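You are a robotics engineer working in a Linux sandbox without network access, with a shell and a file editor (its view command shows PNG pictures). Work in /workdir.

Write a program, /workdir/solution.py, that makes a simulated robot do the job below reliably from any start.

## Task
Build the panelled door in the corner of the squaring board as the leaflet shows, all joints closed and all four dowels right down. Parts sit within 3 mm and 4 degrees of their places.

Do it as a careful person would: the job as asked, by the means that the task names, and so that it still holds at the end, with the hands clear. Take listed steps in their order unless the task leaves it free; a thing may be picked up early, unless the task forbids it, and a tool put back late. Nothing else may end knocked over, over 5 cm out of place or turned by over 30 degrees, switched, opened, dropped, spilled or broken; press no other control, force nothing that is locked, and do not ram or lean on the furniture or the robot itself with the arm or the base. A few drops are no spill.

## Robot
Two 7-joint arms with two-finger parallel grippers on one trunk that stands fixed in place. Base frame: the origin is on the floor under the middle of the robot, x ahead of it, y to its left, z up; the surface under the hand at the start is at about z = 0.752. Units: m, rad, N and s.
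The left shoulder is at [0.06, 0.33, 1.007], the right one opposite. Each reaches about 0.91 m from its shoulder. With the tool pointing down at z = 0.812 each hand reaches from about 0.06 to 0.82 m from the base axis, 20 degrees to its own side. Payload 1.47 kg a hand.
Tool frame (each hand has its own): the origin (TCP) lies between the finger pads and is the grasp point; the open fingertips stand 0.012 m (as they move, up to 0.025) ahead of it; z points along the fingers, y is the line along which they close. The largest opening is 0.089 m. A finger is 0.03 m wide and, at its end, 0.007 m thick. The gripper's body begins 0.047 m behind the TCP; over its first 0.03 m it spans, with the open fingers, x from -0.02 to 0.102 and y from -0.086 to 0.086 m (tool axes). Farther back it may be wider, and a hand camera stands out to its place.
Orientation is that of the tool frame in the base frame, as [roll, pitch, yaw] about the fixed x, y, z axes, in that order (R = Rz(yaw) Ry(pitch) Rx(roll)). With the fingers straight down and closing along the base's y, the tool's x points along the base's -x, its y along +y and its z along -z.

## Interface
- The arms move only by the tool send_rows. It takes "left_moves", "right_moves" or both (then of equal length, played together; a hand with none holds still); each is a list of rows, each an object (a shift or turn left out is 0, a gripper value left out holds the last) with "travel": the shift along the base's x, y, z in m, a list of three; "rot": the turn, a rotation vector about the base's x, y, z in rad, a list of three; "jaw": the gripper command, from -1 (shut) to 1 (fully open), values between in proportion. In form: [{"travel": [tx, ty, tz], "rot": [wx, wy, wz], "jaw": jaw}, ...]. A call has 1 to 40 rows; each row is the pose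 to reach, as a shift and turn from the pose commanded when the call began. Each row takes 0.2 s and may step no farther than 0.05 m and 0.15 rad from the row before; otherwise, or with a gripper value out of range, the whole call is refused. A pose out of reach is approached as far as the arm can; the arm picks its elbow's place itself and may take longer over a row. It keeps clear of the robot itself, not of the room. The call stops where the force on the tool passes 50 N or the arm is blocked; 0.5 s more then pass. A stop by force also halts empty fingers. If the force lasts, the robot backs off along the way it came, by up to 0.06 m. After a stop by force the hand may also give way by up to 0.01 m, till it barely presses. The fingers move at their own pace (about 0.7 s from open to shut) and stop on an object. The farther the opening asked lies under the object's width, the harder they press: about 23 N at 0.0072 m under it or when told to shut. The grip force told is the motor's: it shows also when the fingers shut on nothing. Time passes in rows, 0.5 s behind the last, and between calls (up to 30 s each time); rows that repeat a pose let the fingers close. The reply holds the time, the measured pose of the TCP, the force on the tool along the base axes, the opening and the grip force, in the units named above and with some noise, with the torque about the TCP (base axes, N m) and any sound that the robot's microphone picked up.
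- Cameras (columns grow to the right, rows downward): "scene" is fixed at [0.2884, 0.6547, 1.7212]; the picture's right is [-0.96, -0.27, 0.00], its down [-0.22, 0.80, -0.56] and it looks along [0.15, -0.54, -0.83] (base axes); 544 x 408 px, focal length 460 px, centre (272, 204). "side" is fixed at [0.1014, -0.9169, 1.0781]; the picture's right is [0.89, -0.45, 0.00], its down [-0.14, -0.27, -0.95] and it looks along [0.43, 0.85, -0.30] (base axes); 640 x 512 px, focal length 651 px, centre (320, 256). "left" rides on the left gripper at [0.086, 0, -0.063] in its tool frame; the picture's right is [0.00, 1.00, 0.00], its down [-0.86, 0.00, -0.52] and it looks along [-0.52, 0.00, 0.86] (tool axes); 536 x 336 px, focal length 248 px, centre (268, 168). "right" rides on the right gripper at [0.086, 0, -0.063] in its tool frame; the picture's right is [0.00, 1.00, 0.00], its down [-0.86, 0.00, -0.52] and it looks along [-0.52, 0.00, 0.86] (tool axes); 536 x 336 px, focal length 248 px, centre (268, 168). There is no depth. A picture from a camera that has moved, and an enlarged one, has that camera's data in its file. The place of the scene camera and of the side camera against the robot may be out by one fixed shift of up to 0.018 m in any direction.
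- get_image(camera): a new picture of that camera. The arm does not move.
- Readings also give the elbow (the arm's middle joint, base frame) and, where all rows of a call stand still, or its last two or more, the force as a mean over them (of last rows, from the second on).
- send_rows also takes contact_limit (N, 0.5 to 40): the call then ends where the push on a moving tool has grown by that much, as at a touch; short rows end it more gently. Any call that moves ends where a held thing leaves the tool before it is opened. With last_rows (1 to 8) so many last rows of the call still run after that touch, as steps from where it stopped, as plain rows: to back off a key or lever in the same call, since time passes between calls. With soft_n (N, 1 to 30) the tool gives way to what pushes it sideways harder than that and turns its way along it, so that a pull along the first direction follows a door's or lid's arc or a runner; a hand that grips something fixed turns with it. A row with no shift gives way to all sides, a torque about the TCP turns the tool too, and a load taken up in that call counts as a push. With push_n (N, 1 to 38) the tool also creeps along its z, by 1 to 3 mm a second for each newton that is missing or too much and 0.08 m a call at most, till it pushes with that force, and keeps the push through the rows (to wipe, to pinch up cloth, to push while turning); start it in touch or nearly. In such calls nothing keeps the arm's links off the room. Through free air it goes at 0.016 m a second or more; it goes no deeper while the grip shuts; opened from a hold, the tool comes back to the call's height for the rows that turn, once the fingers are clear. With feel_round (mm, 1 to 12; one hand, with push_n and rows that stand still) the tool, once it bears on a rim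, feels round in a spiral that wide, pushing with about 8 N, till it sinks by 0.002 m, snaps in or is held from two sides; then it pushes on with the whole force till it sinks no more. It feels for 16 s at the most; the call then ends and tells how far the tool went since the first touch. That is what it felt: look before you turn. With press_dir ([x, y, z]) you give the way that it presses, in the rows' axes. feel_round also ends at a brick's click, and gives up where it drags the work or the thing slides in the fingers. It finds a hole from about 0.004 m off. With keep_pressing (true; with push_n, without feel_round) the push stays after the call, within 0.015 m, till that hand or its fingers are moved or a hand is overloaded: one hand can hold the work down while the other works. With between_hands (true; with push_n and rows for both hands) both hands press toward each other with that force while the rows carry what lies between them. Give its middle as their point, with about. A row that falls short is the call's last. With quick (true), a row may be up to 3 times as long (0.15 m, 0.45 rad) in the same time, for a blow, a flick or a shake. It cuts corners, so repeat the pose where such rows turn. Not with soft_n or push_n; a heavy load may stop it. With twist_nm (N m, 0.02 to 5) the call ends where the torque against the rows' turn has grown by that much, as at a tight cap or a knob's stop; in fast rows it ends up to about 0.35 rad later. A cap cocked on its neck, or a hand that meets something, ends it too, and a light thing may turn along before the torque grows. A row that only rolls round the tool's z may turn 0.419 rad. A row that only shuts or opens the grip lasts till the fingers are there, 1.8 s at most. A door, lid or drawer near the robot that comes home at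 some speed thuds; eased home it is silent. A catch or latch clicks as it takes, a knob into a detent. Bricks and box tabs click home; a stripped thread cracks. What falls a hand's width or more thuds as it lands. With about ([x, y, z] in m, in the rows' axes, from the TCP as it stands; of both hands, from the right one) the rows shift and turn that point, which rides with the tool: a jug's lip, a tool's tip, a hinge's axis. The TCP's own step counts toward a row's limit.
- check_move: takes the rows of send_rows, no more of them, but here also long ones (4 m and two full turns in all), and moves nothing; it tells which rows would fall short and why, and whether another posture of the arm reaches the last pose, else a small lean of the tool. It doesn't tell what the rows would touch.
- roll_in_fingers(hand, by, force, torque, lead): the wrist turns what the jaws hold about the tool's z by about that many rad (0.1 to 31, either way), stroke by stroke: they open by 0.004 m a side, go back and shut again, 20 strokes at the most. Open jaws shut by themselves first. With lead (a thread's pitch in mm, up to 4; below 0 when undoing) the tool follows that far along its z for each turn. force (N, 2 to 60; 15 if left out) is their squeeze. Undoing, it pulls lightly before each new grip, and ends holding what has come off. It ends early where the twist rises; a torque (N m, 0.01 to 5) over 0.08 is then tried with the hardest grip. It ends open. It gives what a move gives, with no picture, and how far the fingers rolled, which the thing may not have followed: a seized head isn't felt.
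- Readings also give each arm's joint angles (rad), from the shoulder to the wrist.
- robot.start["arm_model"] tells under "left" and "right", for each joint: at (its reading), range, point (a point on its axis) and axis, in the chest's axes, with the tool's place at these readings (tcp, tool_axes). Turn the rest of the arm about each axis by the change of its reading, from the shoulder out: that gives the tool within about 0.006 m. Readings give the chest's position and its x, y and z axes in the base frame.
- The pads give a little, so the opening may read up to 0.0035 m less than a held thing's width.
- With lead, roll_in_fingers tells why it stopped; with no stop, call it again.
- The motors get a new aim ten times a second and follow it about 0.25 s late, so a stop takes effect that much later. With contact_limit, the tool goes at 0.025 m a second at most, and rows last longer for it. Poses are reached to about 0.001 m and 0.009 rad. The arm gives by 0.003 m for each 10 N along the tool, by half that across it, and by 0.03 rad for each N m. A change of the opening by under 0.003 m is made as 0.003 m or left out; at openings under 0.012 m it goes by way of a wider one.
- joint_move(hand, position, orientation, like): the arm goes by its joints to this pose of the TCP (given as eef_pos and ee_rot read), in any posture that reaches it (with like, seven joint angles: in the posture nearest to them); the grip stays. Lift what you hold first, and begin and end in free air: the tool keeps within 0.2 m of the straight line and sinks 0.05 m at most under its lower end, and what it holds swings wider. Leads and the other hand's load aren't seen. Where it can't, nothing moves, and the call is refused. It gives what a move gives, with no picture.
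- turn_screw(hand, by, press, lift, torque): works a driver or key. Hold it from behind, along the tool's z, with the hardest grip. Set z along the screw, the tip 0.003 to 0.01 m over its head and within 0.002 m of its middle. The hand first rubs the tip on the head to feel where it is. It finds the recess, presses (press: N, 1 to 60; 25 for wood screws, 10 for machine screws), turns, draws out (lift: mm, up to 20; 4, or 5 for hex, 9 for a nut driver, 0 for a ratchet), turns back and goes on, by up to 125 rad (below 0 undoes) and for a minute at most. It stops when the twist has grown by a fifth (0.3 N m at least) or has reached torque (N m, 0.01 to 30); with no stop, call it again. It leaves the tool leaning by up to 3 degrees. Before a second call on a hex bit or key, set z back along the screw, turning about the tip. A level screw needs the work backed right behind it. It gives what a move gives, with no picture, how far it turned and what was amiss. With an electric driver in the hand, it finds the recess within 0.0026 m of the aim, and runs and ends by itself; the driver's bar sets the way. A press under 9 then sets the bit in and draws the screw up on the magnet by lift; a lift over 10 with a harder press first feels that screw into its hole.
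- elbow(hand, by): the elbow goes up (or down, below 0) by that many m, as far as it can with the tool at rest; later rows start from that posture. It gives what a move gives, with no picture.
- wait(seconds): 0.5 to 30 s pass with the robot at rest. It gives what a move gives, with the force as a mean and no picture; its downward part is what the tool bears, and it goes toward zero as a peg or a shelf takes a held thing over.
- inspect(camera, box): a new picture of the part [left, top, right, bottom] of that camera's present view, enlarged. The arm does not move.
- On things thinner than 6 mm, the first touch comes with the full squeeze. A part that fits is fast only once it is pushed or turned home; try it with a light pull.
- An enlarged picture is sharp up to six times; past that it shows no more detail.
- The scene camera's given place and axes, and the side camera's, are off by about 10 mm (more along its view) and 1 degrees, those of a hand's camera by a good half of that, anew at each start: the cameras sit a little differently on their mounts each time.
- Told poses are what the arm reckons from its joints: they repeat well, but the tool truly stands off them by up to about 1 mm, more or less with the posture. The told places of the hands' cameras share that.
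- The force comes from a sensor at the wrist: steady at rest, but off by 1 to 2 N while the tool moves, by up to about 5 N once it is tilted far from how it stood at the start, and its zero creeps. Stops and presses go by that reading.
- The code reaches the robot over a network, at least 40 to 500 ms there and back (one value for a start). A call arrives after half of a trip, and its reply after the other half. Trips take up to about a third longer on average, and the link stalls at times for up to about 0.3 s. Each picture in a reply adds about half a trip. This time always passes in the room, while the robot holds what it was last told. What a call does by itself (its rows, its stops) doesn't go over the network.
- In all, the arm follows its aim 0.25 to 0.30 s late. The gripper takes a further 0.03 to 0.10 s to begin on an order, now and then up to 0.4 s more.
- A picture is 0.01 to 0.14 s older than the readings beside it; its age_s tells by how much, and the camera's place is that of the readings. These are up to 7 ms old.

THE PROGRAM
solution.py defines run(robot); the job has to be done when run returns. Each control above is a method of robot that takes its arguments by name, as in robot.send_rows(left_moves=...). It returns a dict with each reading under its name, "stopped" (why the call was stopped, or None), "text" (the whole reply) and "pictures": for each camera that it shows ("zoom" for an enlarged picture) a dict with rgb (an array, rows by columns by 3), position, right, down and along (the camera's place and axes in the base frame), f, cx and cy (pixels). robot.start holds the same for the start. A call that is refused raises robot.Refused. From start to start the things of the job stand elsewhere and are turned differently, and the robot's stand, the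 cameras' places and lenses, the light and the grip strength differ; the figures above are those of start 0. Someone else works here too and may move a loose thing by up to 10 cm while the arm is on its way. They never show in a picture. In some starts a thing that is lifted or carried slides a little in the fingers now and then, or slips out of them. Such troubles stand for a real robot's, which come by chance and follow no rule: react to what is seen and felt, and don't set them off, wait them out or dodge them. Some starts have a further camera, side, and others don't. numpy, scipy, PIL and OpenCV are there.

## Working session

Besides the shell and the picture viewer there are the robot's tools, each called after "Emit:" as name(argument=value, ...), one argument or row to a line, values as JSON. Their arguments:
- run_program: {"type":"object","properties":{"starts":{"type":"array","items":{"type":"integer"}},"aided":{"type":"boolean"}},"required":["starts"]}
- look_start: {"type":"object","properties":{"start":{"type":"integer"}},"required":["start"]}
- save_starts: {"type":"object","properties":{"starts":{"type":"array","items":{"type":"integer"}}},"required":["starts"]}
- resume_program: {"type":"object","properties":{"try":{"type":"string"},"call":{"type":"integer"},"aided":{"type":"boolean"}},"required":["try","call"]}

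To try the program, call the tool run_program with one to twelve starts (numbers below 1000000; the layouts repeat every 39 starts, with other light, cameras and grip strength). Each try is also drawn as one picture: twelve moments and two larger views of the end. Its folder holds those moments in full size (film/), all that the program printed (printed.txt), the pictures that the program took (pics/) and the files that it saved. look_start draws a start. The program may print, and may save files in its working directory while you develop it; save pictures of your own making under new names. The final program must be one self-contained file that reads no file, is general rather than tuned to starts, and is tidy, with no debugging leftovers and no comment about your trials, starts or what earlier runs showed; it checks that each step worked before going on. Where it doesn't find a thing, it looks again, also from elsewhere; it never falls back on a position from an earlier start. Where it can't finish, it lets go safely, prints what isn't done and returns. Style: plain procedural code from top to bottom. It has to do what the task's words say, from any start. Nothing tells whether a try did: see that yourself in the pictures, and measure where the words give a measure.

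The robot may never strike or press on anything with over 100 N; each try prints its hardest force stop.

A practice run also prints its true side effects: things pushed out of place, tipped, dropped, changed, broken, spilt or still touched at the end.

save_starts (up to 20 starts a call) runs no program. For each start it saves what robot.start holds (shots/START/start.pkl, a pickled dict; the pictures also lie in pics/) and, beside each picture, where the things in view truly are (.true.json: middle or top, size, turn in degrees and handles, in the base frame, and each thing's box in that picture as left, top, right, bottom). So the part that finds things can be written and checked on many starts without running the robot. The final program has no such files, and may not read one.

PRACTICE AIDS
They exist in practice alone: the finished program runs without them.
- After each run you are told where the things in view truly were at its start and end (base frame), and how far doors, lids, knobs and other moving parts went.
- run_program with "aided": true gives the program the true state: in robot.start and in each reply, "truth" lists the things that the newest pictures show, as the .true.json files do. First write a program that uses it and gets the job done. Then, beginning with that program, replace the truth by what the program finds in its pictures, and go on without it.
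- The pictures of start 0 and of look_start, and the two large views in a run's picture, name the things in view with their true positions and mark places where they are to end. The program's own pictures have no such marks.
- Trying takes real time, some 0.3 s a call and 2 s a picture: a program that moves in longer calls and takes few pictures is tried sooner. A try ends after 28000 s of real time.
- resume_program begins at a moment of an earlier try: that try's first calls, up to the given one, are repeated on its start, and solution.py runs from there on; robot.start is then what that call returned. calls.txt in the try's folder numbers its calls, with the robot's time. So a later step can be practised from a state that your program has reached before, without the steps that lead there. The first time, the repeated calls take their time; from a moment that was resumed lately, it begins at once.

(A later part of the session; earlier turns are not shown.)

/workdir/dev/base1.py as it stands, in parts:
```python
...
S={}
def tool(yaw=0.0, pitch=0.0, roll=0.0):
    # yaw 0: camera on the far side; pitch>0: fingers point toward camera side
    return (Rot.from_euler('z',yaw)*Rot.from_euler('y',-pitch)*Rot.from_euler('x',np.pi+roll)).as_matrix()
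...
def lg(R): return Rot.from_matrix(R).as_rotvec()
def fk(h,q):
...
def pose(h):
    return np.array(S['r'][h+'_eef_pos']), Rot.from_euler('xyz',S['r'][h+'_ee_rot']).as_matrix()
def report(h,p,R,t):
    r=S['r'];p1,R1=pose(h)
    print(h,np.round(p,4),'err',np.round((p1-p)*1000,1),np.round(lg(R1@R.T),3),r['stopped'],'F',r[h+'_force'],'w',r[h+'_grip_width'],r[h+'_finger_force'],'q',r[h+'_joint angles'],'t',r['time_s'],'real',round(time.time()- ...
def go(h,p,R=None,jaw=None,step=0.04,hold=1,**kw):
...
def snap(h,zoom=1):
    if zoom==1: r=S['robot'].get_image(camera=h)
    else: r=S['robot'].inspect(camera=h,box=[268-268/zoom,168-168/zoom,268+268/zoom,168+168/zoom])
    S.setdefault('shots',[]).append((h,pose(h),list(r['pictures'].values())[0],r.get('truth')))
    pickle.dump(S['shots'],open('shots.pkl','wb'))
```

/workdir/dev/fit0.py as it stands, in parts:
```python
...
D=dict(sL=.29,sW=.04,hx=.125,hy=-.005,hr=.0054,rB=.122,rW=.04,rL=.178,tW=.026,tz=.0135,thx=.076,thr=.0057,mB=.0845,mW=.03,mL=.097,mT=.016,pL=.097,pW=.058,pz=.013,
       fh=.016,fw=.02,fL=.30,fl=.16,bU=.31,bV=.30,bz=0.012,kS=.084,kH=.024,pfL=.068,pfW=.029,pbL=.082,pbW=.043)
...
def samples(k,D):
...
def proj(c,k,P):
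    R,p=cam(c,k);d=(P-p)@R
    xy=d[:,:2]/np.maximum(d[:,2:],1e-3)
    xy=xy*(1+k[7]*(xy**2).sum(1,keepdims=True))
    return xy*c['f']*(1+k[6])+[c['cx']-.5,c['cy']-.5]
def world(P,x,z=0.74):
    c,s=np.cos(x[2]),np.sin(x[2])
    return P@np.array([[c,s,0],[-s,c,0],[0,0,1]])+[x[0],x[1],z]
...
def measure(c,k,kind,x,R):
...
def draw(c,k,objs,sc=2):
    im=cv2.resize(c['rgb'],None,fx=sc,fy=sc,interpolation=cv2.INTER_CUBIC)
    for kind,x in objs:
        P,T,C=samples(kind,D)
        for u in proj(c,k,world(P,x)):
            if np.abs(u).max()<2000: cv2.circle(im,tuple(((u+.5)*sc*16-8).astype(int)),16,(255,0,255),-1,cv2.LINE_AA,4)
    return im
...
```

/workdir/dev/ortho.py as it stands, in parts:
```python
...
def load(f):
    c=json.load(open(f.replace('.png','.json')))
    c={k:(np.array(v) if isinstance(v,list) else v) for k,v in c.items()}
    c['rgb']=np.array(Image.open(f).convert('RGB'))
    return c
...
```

View /workdir/pics/m0.png

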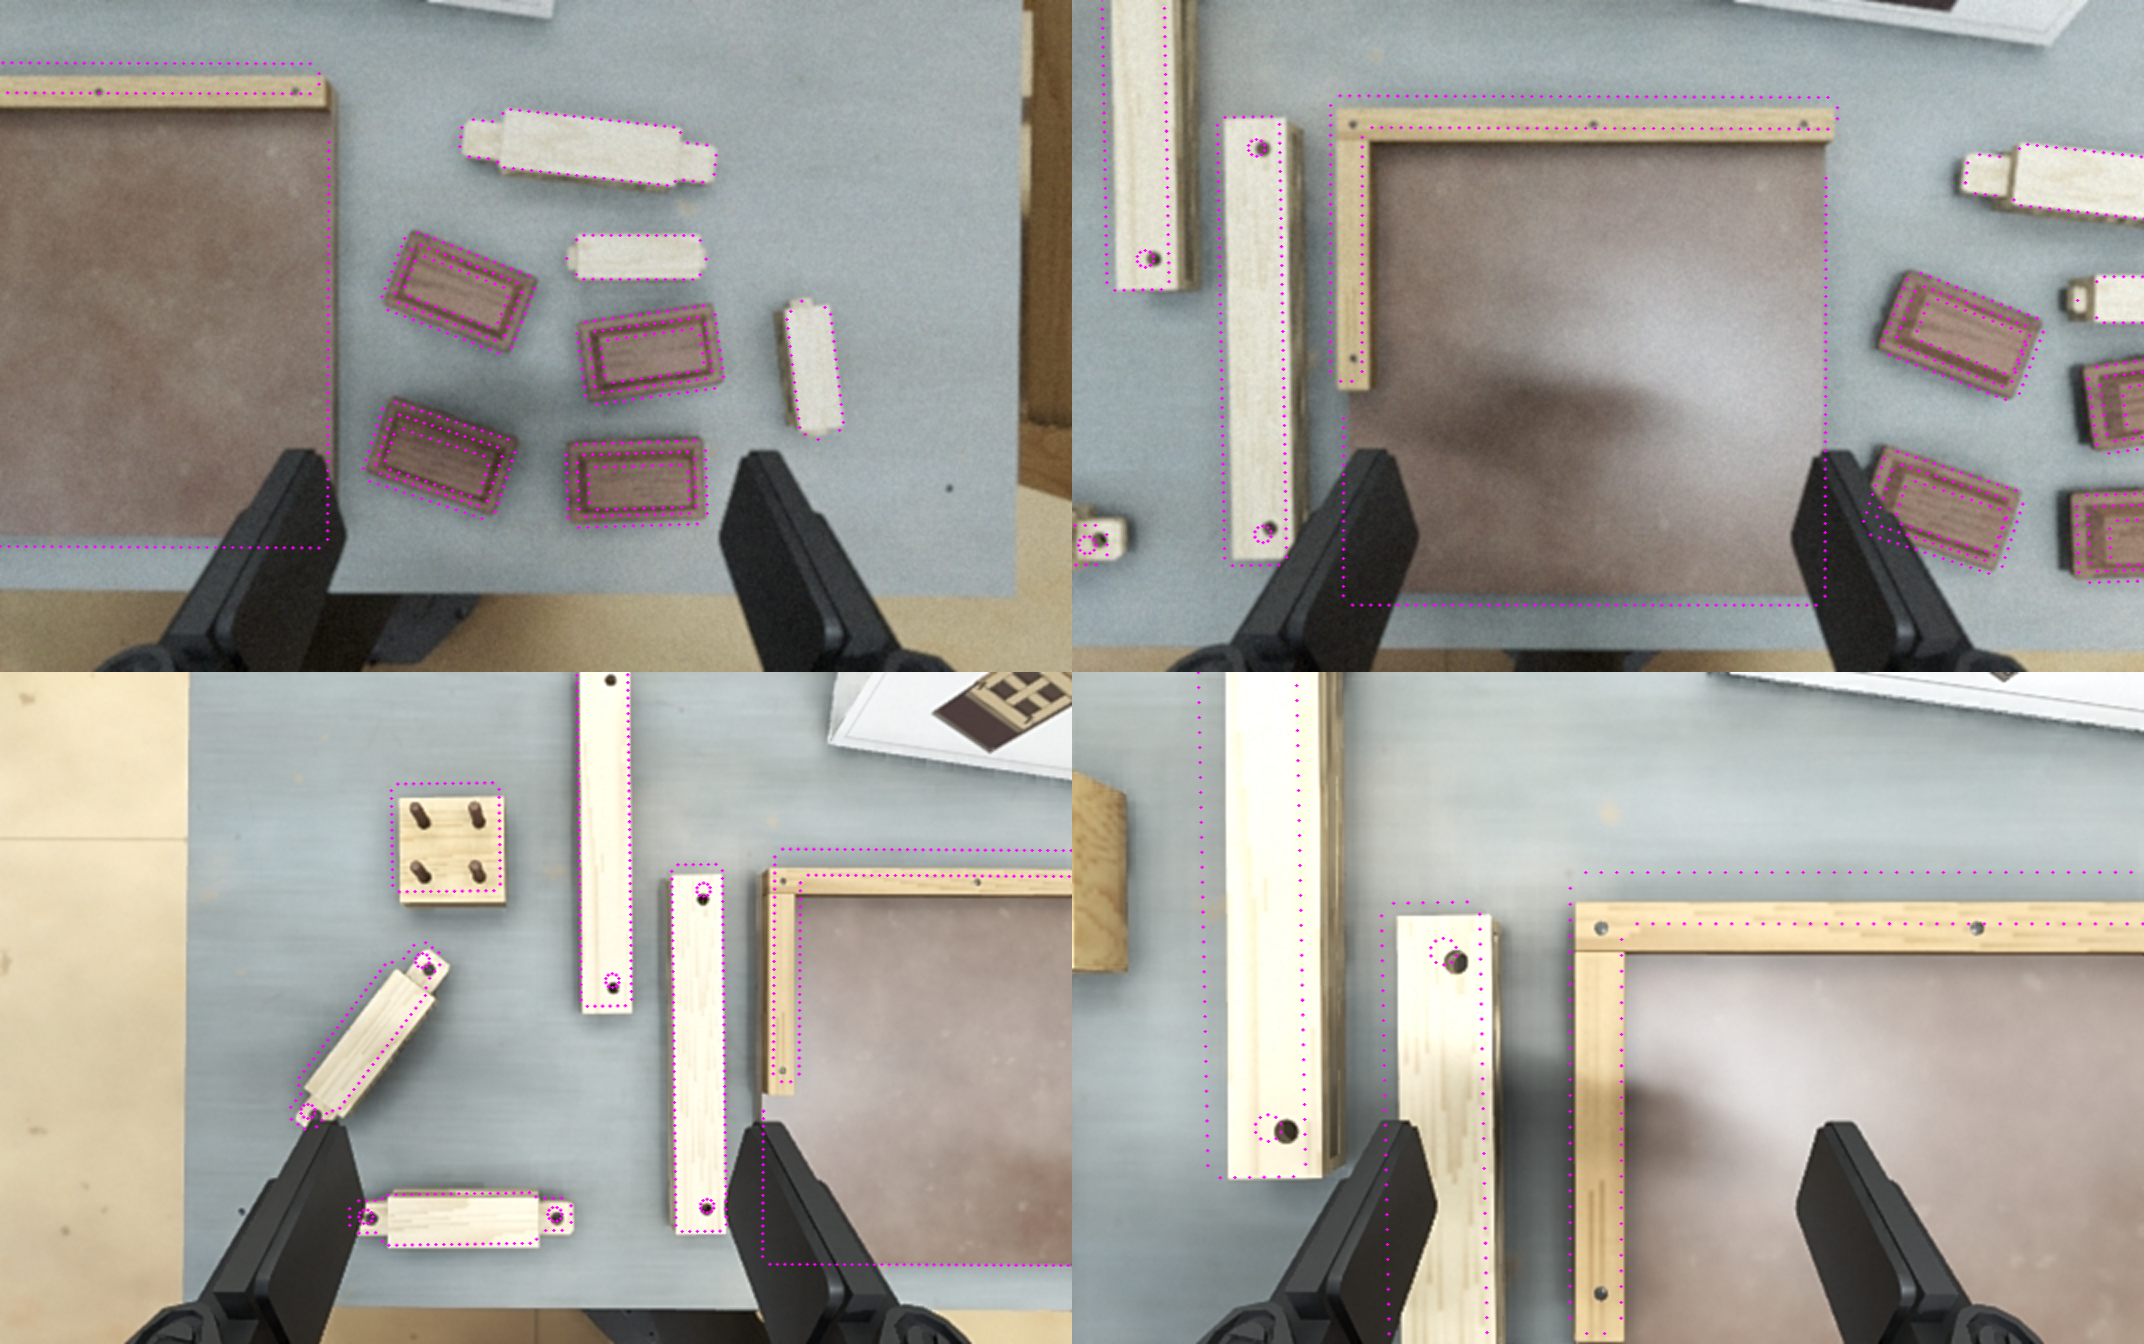

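```bash
cd /workdir; cat > dev/ba0.py <<'E'
import sys; sys.path.insert(0,'dev')
from fit0 import *
import fit0
sh=pickle.load(open('runs/005_start0/shots.pkl','rb'))
objs=pickle.load(open('dev/objs.pkl','rb'))
objs[-1][1]=np.array([0.643,0.093,np.pi])
K={'left':np.zeros(8),'right':np.zeros(8)}
use=[i for i,s in enumerate(sh) if s[2]['along'][2]<-.8]
def solve(Rpx,free,zoomed,intr,perpic=False):
    M=[]
    for i in use:
        h,_,c,_=sh[i]
        if c['f']>300 and not zoomed: continue
        for j,(kind,x) in enumerate(objs):
            if np.linalg.norm(x[:2]-c['position'][:2])>.35 and kind!='board': continue
            idx,u,n=measure(c,K[h],kind,x,Rpx*(c['f']/248)**.7)
            if len(idx): M.append((i,j,idx,u,n))
    nk=8 if intr else 6
    x0=np.concatenate([K['left'][:nk],K['right'][:nk]]+[o[1] for o in objs]+[[D[k] for k in free]])
    def res(x,split=False):
        k={'left':np.r_[x[:nk],np.zeros(8-nk)],'right':np.r_[x[nk:2*nk],np.zeros(8-nk)]}
        d=dict(D);d.update(zip(free,x[2*nk+3*len(objs):]))
        SP={kd:samples(kd,d)[0] for kd in set(o[0] for o in objs)}
        W=[world(SP[o[0]],x[2*nk+3*j:][:3]) for j,o in enumerate(objs)]
        r=[((proj(sh[i][2],k[sh[i][0]],W[j][idx])-u)*n).sum(1)/(sh[i][2]['f']/248)**.7 for i,j,idx,u,n in M]
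        return r if split else np.concatenate(r)
    s=least_squares(res,x0,loss='cauchy',f_scale=max(.4,Rpx/6),x_scale=1e-3,max_nfev=8)
    x=s.x
    K['left'][:nk]=x[:nk];K['right'][:nk]=x[nk:2*nk]
    for j,o in enumerate(objs): o[1]=x[2*nk+3*j:][:3]
    D.update(zip(free,x[2*nk+3*len(objs):]))
    print(Rpx,len(s.fun),np.median(np.abs(s.fun)),np.round(K['left']*1000,1),np.round(K['right']*1000,1))
    if perpic:
        r=res(x,True)
        for i in use:
            a=[rr for rr,m in zip(r,M) if m[0]==i]
            if a: a=np.concatenate(a);print(i,sh[i][0],len(a),round(np.median(np.abs(a)),2),round(np.median(a),2))
B=['fh','fw','fL','fl','bU','bV']
solve(10,[],False,False);solve(7,B,False,False);solve(5,B,False,False)
free=B+['hx','hy','hr','rB','tW','tz','thx','thr','mB','pz','pfL','pfW','pbL','pbW','bz']
solve(3,free,True,False);solve(2,free,True,False,True)
print({k:round(v*1000,2) for k,v in D.items()})
for o in objs: print(o[0],np.round(o[1][:2],4),round(np.degrees(o[1][2]),2))
pickle.dump((objs,K,D),open('dev/ba0.pkl','wb'))
Image.fromarray(np.vstack([np.hstack([draw(sh[i][2],K[sh[i][0]],objs) for i in r]) for r in((2,16),(18,33))])).save('pics/m0.png')
solve(2,free+['sL','sW','rW','rL','mW','mL','pL','pW'],True,True)
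print({k:round(v*1000,2) for k,v in D.items()})
E
time python3 dev/ba0.py
```

```text
10 6234 0.6604520536864045 [ -1.9  -2.4 -11.    5.   -2.1  -1.4   0.    0. ] [ 0.6 -0.4 -4.4 -4.1 -5.5  0.8  0.   0. ]
7 6777 0.31613929646858535 [-2.1 -1.9 -9.4  7.5 -2.6 -3.5  0.   0. ] [ 1.2 -1.3 -4.4 -6.1 -6.7  0.2  0.   0. ]
5 6855 0.27097928437787144 [-1.9 -1.1 -9.2  9.8 -3.3 -3.2  0.   0. ] [ 1.4 -1.6 -4.2 -7.  -7.6 -0.5  0.   0. ]
3 7268 0.21072457219432833 [-1.9 -0.9 -9.2 10.7 -3.2 -2.9  0.   0. ] [ 1.5 -1.8 -3.9 -7.2 -7.8 -0.3  0.   0. ]
2 7175 0.20080256412465683 [-1.9 -0.9 -9.2 10.6 -3.2 -2.9  0.   0. ] [ 1.4 -1.8 -3.9 -7.3 -7.7 -0.3  0.   0. ]
0 right 688 0.2 0.15
1 right 352 0.14 -0.01
2 right 105 0.11 -0.11
3 right 36 0.26 -0.18
4 right 169 0.17 0.07
5 right 74 0.12 -0.01
6 right 244 0.35 0.07
7 right 42 0.15 0.01
10 right 471 0.32 0.05
11 right 404 0.18 0.03
14 right 577 0.22 0.15
15 right 253 0.25 -0.09
16 right 477 0.27 0.09
17 right 274 0.18 0.13
18 left 595 0.19 0.15
19 left 527 0.19 0.12
20 left 486 0.16 0.1
21 left 423 0.2 0.12
22 left 335 0.27 0.11
23 left 42 0.25 -0.2
28 left 176 0.19 0.02
29 left 77 0.11 -0.09
30 left 29 0.3 -0.3
32 left 52 0.11 -0.11
33 left 267 0.19 0.0
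{'sL': 290.0, 'sW': 40.0, 'hx': np.float64(124.9), 'hy': np.float64(-4.9), 'hr': np.float64(4.97), 'rB': np.float64(121.63), 'rW': 40.0, 'rL': 178.0, 'tW': np.float64(26.2), 'tz': np.float64(13.03), 'thx': np.float64(76.05), 'thr': np.float64(5.51), 'mB': np.float64(84.42), 'mW': 30.0, 'mL': 97.0, 'mT': 16.0, 'pL': 97.0, 'pW': 58.0, 'pz': np.float64(12.18), 'fh': np.float64(13.24), 'fw': np.float64(20.89), 'fL': np.float64(300.39), 'fl': np.float64(161.31), 'bU': np.float64(301.11), 'bV': np.float64(300.52), 'bz': np.float64(11.13), 'kS': 84.0, 'kH': 24.0, 'pfL': np.float64(70.21), 'pfW': np.float64(31.28), 'pbL': np.float64(82.69), 'pbW': np.float64(43.41)}
door stile [0.5166 0.1706] 0.94
end rail [0.5236 0.4366] 142.63
short muntin [ 0.4694 -0.5408] -172.98
raised panel [ 0.5219 -0.2953] -111.1
raised panel [ 0.4048 -0.2828] -108.78
door stile [0.694  0.2465] 0.87
end rail [0.3798 0.3597] 90.61
short muntin [ 0.5455 -0.4195] -89.94
raised panel [ 0.4789 -0.4301] -81.8
raised panel [ 0.3882 -0.4205] -87.58
lock rail [ 0.6203 -0.3857] 83.78
peg holder [0.6796 0.3704] -88.9
board [0.6461 0.0957] 180.1
2 7171 0.1804093799749311 [-2.  -1.  -9.5 10.2 -3.1 -3.   1.5 -0.5] [ 1.5 -1.8 -3.9 -7.2 -7.8 -0.4 -0.  -0.8]
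{'sL': np.float64(290.01), 'sW': np.float64(40.36), 'hx': np.float64(124.9), 'hy': np.float64(-4.92), 'hr': np.float64(4.96), 'rB': np.float64(121.64), 'rW': np.float64(40.2), 'rL': np.float64(177.59), 'tW': np.float64(26.2), 'tz': np.float64(13.09), 'thx': np.float64(76.04), 'thr': np.float64(5.5), 'mB': np.float64(84.43), 'mW': np.float64(30.27), 'mL': np.float64(96.86), 'mT': 16.0, 'pL': np.float64(96.79), 'pW': np.float64(57.91), 'pz': np.float64(12.37), 'fh': np.float64(13.23), 'fw': np.float64(20.89), 'fL': np.float64(300.39), 'fl': np.float64(161.33), 'bU': np.float64(301.15), 'bV': np.float64(300.53), 'bz': np.float64(11.15), 'kS': 84.0, 'kH': 24.0, 'pfL': np.float64(70.21), 'pfW': np.float64(31.28), 'pbL': np.float64(82.61), 'pbW': np.float64(43.37)}
real	0m52.036s
user	0m57.407s
sys	0m0.372s
```

View /workdir/pics/m0.png

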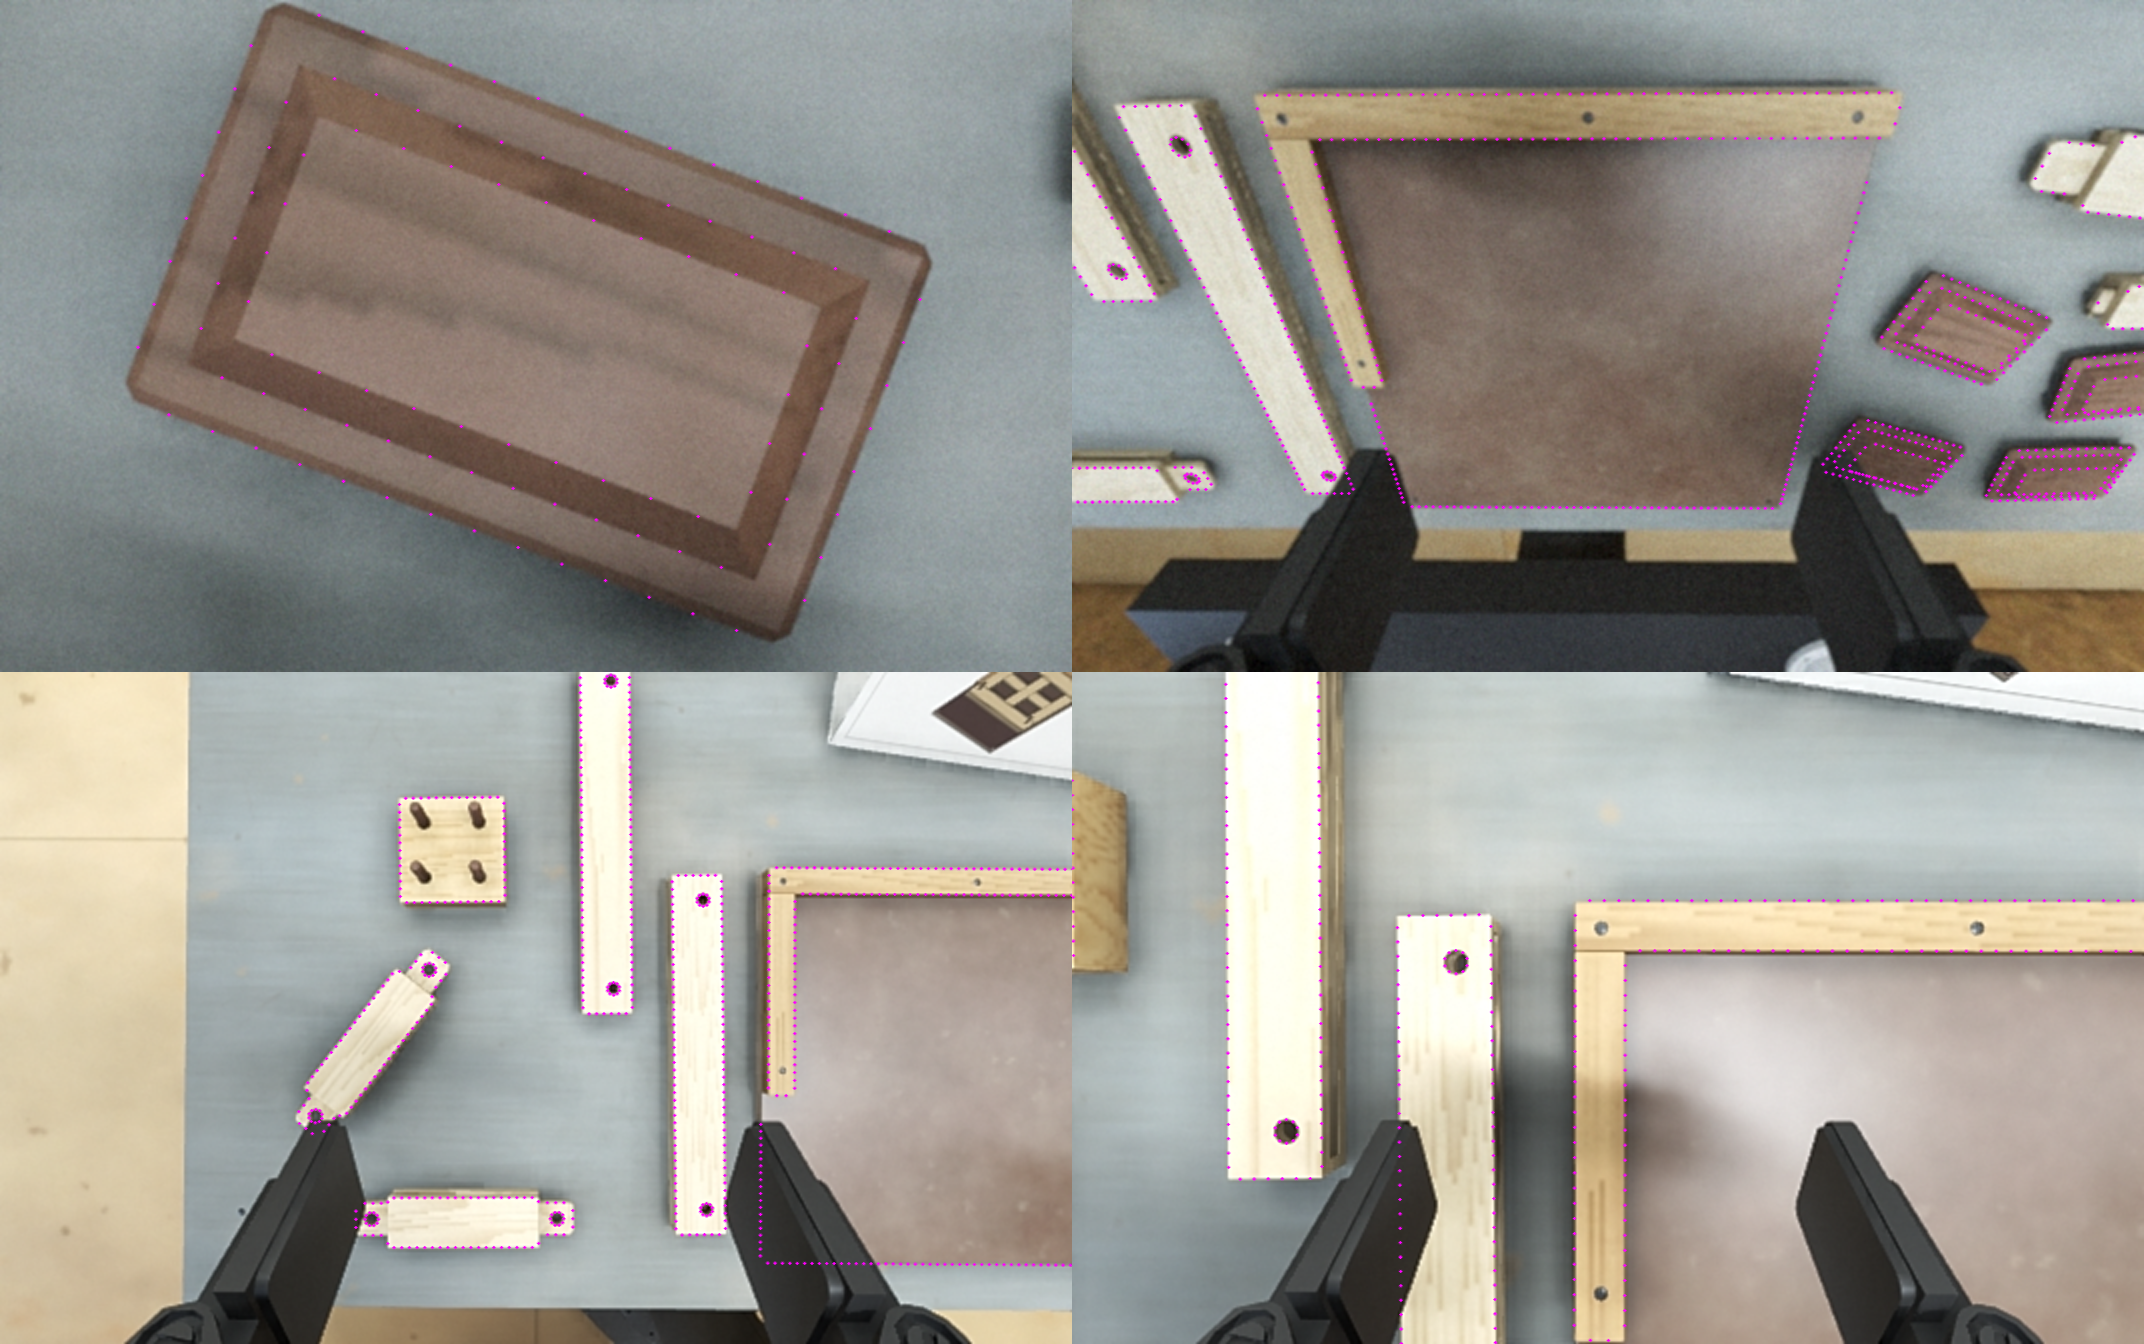

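```bash
cd /workdir; cat >> dev/base1.py <<'E'
def ik(h,p,R):
    s=1 if h=='left' else -1
    az=np.arctan2(p[1]-s*0.33,p[0]-0.06)
    yaw=(np.arctan2(R[1,0],R[0,0])-az+np.pi)%(2*np.pi)-np.pi
    q=np.array([-s*az,0.4,0,1.8,0,0.94,s*yaw])
    for _ in range(40):
        p1,R1,J=fk(h,q)
        e=np.r_[p-p1,lg(R@R1.T)]
        if np.abs(e).max()<1e-5: break
        J[:,2]=0
        d=J.T@np.linalg.solve(J@J.T+1e-4*np.eye(6),e)
        q+=d*min(1,0.5/np.abs(d).max())
    return q,np.abs(e).max()
def jm(h,p,R):
    p=np.array(p);q,e=ik(h,p,R);t=time.time()
    print('like',np.round(q,3),e)
    S['r']=S['robot'].joint_move(hand=h,position=p.tolist(),orientation=Rot.from_matrix(R).as_euler('xyz').tolist(),like=q.tolist())
    report(h,p,R,t)
def rows(h,rs,**kw):
    t=time.time();p,R=pose(h)
    S['r']=S['robot'].send_rows(**{h+'_moves':rs},**kw)
    report(h,p,R,t)
    return S['r']
def wait(h,s):
    t=time.time();p,R=pose(h)
    S['r']=S['robot'].wait(seconds=s)
    report(h,p,R,t)
E
cat dev/base1.py > solution.py; cat >> solution.py <<'E'
def run(robot):
    S['robot']=robot;S['r']=robot.start
    jm('left',[0.4,0.5,1.0],tool(0))
    print(S['r']['text'])
    h='right'
    jm(h,[0.5,-0.1,0.9],tool(0));wait(h,.5);wait(h,.5);wait(h,1)
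    jm(h,[0.45,-0.5,0.87],tool(2.0));wait(h,.5)
    jm(h,[0.55,-0.05,0.87],tool(-1.57));wait(h,.5)
    jm(h,[0.55,-0.05,0.85],tool(0));wait(h,.5)
    print('small steps')
    for d in ([.0005,0,0],[.0005,0,0],[-.0005,0,0],[-.0005,0,0],[0,.0005,0],[0,.0005,0],[0,-.0005,0],[0,-.0005,0],[0,0,-.04],[0,0,0],[0,0,0]):
        rows(h,[{'travel':d}])
    print('touches')
    for jaw in (1,0.5,0,-0.5,-1):
        rows(h,[{'jaw':jaw}])
        r=rows(h,[{'travel':[0,0,-0.03]},{'travel':[0,0,-0.06]}],contact_limit=3)
        if jaw==1: print(r['text'])
        wait(h,.5)
        rows(h,[{'travel':[0,0,0]}])
        rows(h,[{'travel':[0,0,0.02]}])
    for pitch,roll in((0.35,0),(-0.35,0),(0,0.3)):
        go(h,[0.55,-0.05,0.8],tool(0,pitch,roll))
        rows(h,[{'travel':[0,0,-0.03]},{'travel':[0,0,-0.06]}],contact_limit=3)
        rows(h,[{'travel':[0,0,0.02]}])
    print('slow touch')
    go(h,[0.55,-0.05,0.785],tool(0))
    rows(h,[{'travel':[0,0,-0.002*i]} for i in range(1,12)],contact_limit=3)
    wait(h,.5)
    rows(h,[{'travel':[0,0,0.01]}])
    print('fence')
    go(h,[0.61,-0.05,0.781],tool(0),jaw=0)
    snap(h)
    rows(h,[{'travel':[0.04,0,0]}],contact_limit=5)
    wait(h,.5)
    rows(h,[{'travel':[0,0,0]}])
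    rows(h,[{'travel':[-0.01,0,0]}])
    r=rows(h,[{'travel':[0,0,0]}]*6,push_n=12,press_dir=[1,0,0])
    print(r['text'])
    rows(h,[{'travel':[-0.01,0,0]}])
    go(h,[0.58,-0.05,0.781],tool(np.pi/2),jaw=-1)
    snap(h)
    rows(h,[{'travel':[0.035,0,0]},{'travel':[0.07,0,0]}],contact_limit=3)
    robot.inspect(camera='side',box=[250,130,450,310])
    rows(h,[{'travel':[-0.01,0,0]}])
    go(h,[0.52,-0.05,0.775],tool(np.pi/2),jaw=1)
    robot.inspect(camera='side',box=[200,130,400,310])
    go(h,[0.52,-0.05,0.8],tool(0),jaw=0)
    robot.inspect(camera='side',box=[200,130,400,310])
E
```

```text
(no output)
```

Emit:
run_program(
  starts=[0],
  aided=true,
)

```text
start 0: the program ran to its end; ended at 108 s after 77 calls; force stops 0; side effects: none; picture: runs/006_start0/film.png
truly, at the start (base frame, m): door stile middle [0.517, 0.17, 0.75], turned 1.0 degrees; end rail middle [0.525, 0.436, 0.75], turned 53.0 degrees; short muntin middle [0.468, -0.541, 0.75], turned -173.0 degrees; raised panel middle [0.521, -0.296, 0.75], turned -111.0 degrees; raised panel middle [0.404, -0.283, 0.75], turned -108.0 degrees; door stile middle [0.695, 0.246, 0.75], turned 1.0 degrees; end rail middle [0.381, 0.359, 0.75], turned 1.0 degrees; short muntin middle [0.545, -0.42, 0.75], turned -90.0 degrees; raised panel middle [0.478, -0.43, 0.75], turned -82.0 degrees; raised panel middle [0.388, -0.421, 0.75], turned -88.0 degrees; lock rail middle [0.62, -0.386, 0.75], turned -6.0 degrees; walnut dowel middle [0.658, 0.391, 0.771], turned -89.0 degrees; walnut dowel middle [0.702, 0.392, 0.771], turned -89.0 degrees; walnut dowel middle [0.659, 0.347, 0.771], turned -89.0 degrees; walnut dowel middle [0.703, 0.348, 0.771], turned -89.0 degrees; leaflet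 middle [0.843, -0.165, 0.873], turned -98.0 degrees
truly, at the end (base frame, m): door stile middle [0.517, 0.17, 0.75], turned 1.0 degrees; end rail middle [0.525, 0.436, 0.75], turned 53.0 degrees; short muntin middle [0.468, -0.541, 0.75], turned -173.0 degrees; raised panel middle [0.521, -0.296, 0.75], turned -111.0 degrees; raised panel middle [0.404, -0.283, 0.75], turned -108.0 degrees; door stile middle [0.695, 0.246, 0.75], turned 1.0 degrees; end rail middle [0.381, 0.359, 0.75], turned 1.0 degrees; short muntin middle [0.545, -0.42, 0.75], turned -90.0 degrees; raised panel middle [0.478, -0.43, 0.75], turned -82.0 degrees; raised panel middle [0.388, -0.421, 0.75], turned -88.0 degrees; lock rail middle [0.62, -0.386, 0.75], turned -6.0 degrees; walnut dowel middle [0.658, 0.391, 0.771], turned -89.0 degrees; walnut dowel middle [0.702, 0.392, 0.771], turned -89.0 degrees; walnut dowel middle [0.659, 0.347, 0.771], turned -89.0 degrees; walnut dowel middle [0.703, 0.348, 0.771], turned -89.0 degrees; leaflet middle [0.843, -0.165, 0.873], turned -98.0 degrees
0.911, 0.461] t 91.5 real 1.1
right [ 0.6314 -0.05    0.7804] err [-10.4   0.3  -0.1] [-0.001 -0.     0.   ] None F [-0.7, 0.4, -0.1] w 0.0441 0.1 q [0.464, 0.752, 0.002, 1.506, -0.007, 0.887, 0.469] t 92.3 real 0.9
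right [ 0.621  -0.0497  0.7803] err [10.7  0.4  0.1] [-0.004  0.014  0.   ] None F [-16.0, -3.7, 6.0] w 0.0447 1.5 q [0.456, 0.798, 0.002, 1.424, -0.005, 0.939, 0.461] t 94.1 real 1.6
time_s: 94.1
left_eef_pos: [0.3993, 0.4999, 1.0]
left_ee_rot: [-3.138, -0.002, 0.002]
left_force: [-0.2, 0.2, 0.0]
left_mean force: [-0.25, 0.16, -0.01]
left_moment: [-0.03, -0.03, 0.0]
left_grip_width: 0.0887
left_finger_force: 0.1
left_joint angles: [-0.429, -0.325, -0.03, 2.274, -0.014, 1.189, -0.45]
left_elbow: [0.0202, 0.3128, 1.3009]
right_eef_pos: [0.6317, -0.0493, 0.7804]
right_ee_rot: [3.131, 0.016, 0.0]
right_force: [-16.0, -3.7, 6.0]
right_mean force: [-8.79, -1.8, 3.46]
right_moment: [-0.09, 0.01, -0.06]
right_grip_width: 0.0447
right_finger_force: 1.5
right_joint angles: [0.456, 0.798, 0.002, 1.424, -0.005, 0.939, 0.461]
right_elbow: [0.281, -0.222, 1.1741]
right joints allow a turn about the tool's z of: [2.967, -3.84]
chest position: [-0.0003, -0.0001, 1.0071]
chest axes: [[1.0, 0.0, 0.0005], [0.0, 1.0, 0.0001], [-0.0005, -0.0001, 1.0]]
right [ 0.6317 -0.0493  0.7804] err [-4.3 -0.3 -0.1] [ 0.006 -0.014 -0.   ] None F [-0.7, 0.6, 0.3] w 0.0441 0.1 q [0.459, 0.771, 0.002, 1.473, -0.007, 0.902, 0.466] t 95.0 real 0.8
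right [ 0.58  -0.05   0.781] err [-0.3 -0.7  0.4] [-0.003  0.001  0.   ] None F [-0.7, 0.2, -0.4] w 0.0 19.2 q [0.222, 0.66, 0.319, 1.707, -0.271, 0.819, -0.906] t 98.2 real 2.7
right [ 0.5797 -0.0507  0.7814] err [60.  -0.4  1. ] [-0.     0.    -0.002] stopped in row 2 (right hand): the force on the tool changed by as much as was asked; the commanded pose now lies on the row's line, as far along as the tool got F [-1.4, 0.0, 0.9] w 0.0 18.6 q [0.232, 0.827, 0.298, 1.407, -0.274, 0.949, -0.969] t 101.8 real 3.3
right [ 0.6397 -0.0511  0.7824] err [-10.8   0.5  -1.3] [-0.    -0.002  0.002] None F [-0.6, 0.5, 0.1] w 0.0 18.6 q [0.23, 0.796, 0.302, 1.466, -0.274, 0.922, -0.956] t 102.9 real 0.8
right [ 0.52  -0.05   0.775] err [ 0.5 -0.2 -0.2] [-0.002 -0.002  0.   ] None F [-0.4, 0.7, 0.2] w 0.0887 0.1 q [0.225, 0.529, 0.342, 1.953, -0.271, 0.702, -0.84] t 104.3 real 1.3
right [ 0.52 -0.05  0.8 ] err [0.2 0.7 0.3] [ 0.007 -0.003  0.   ] None F [-0.9, 0.5, 0.0] w 0.0444 0.2 q [0.482, 0.449, 0.068, 1.958, -0.038, 0.73, 0.571] t 107.7 real 2.5
```

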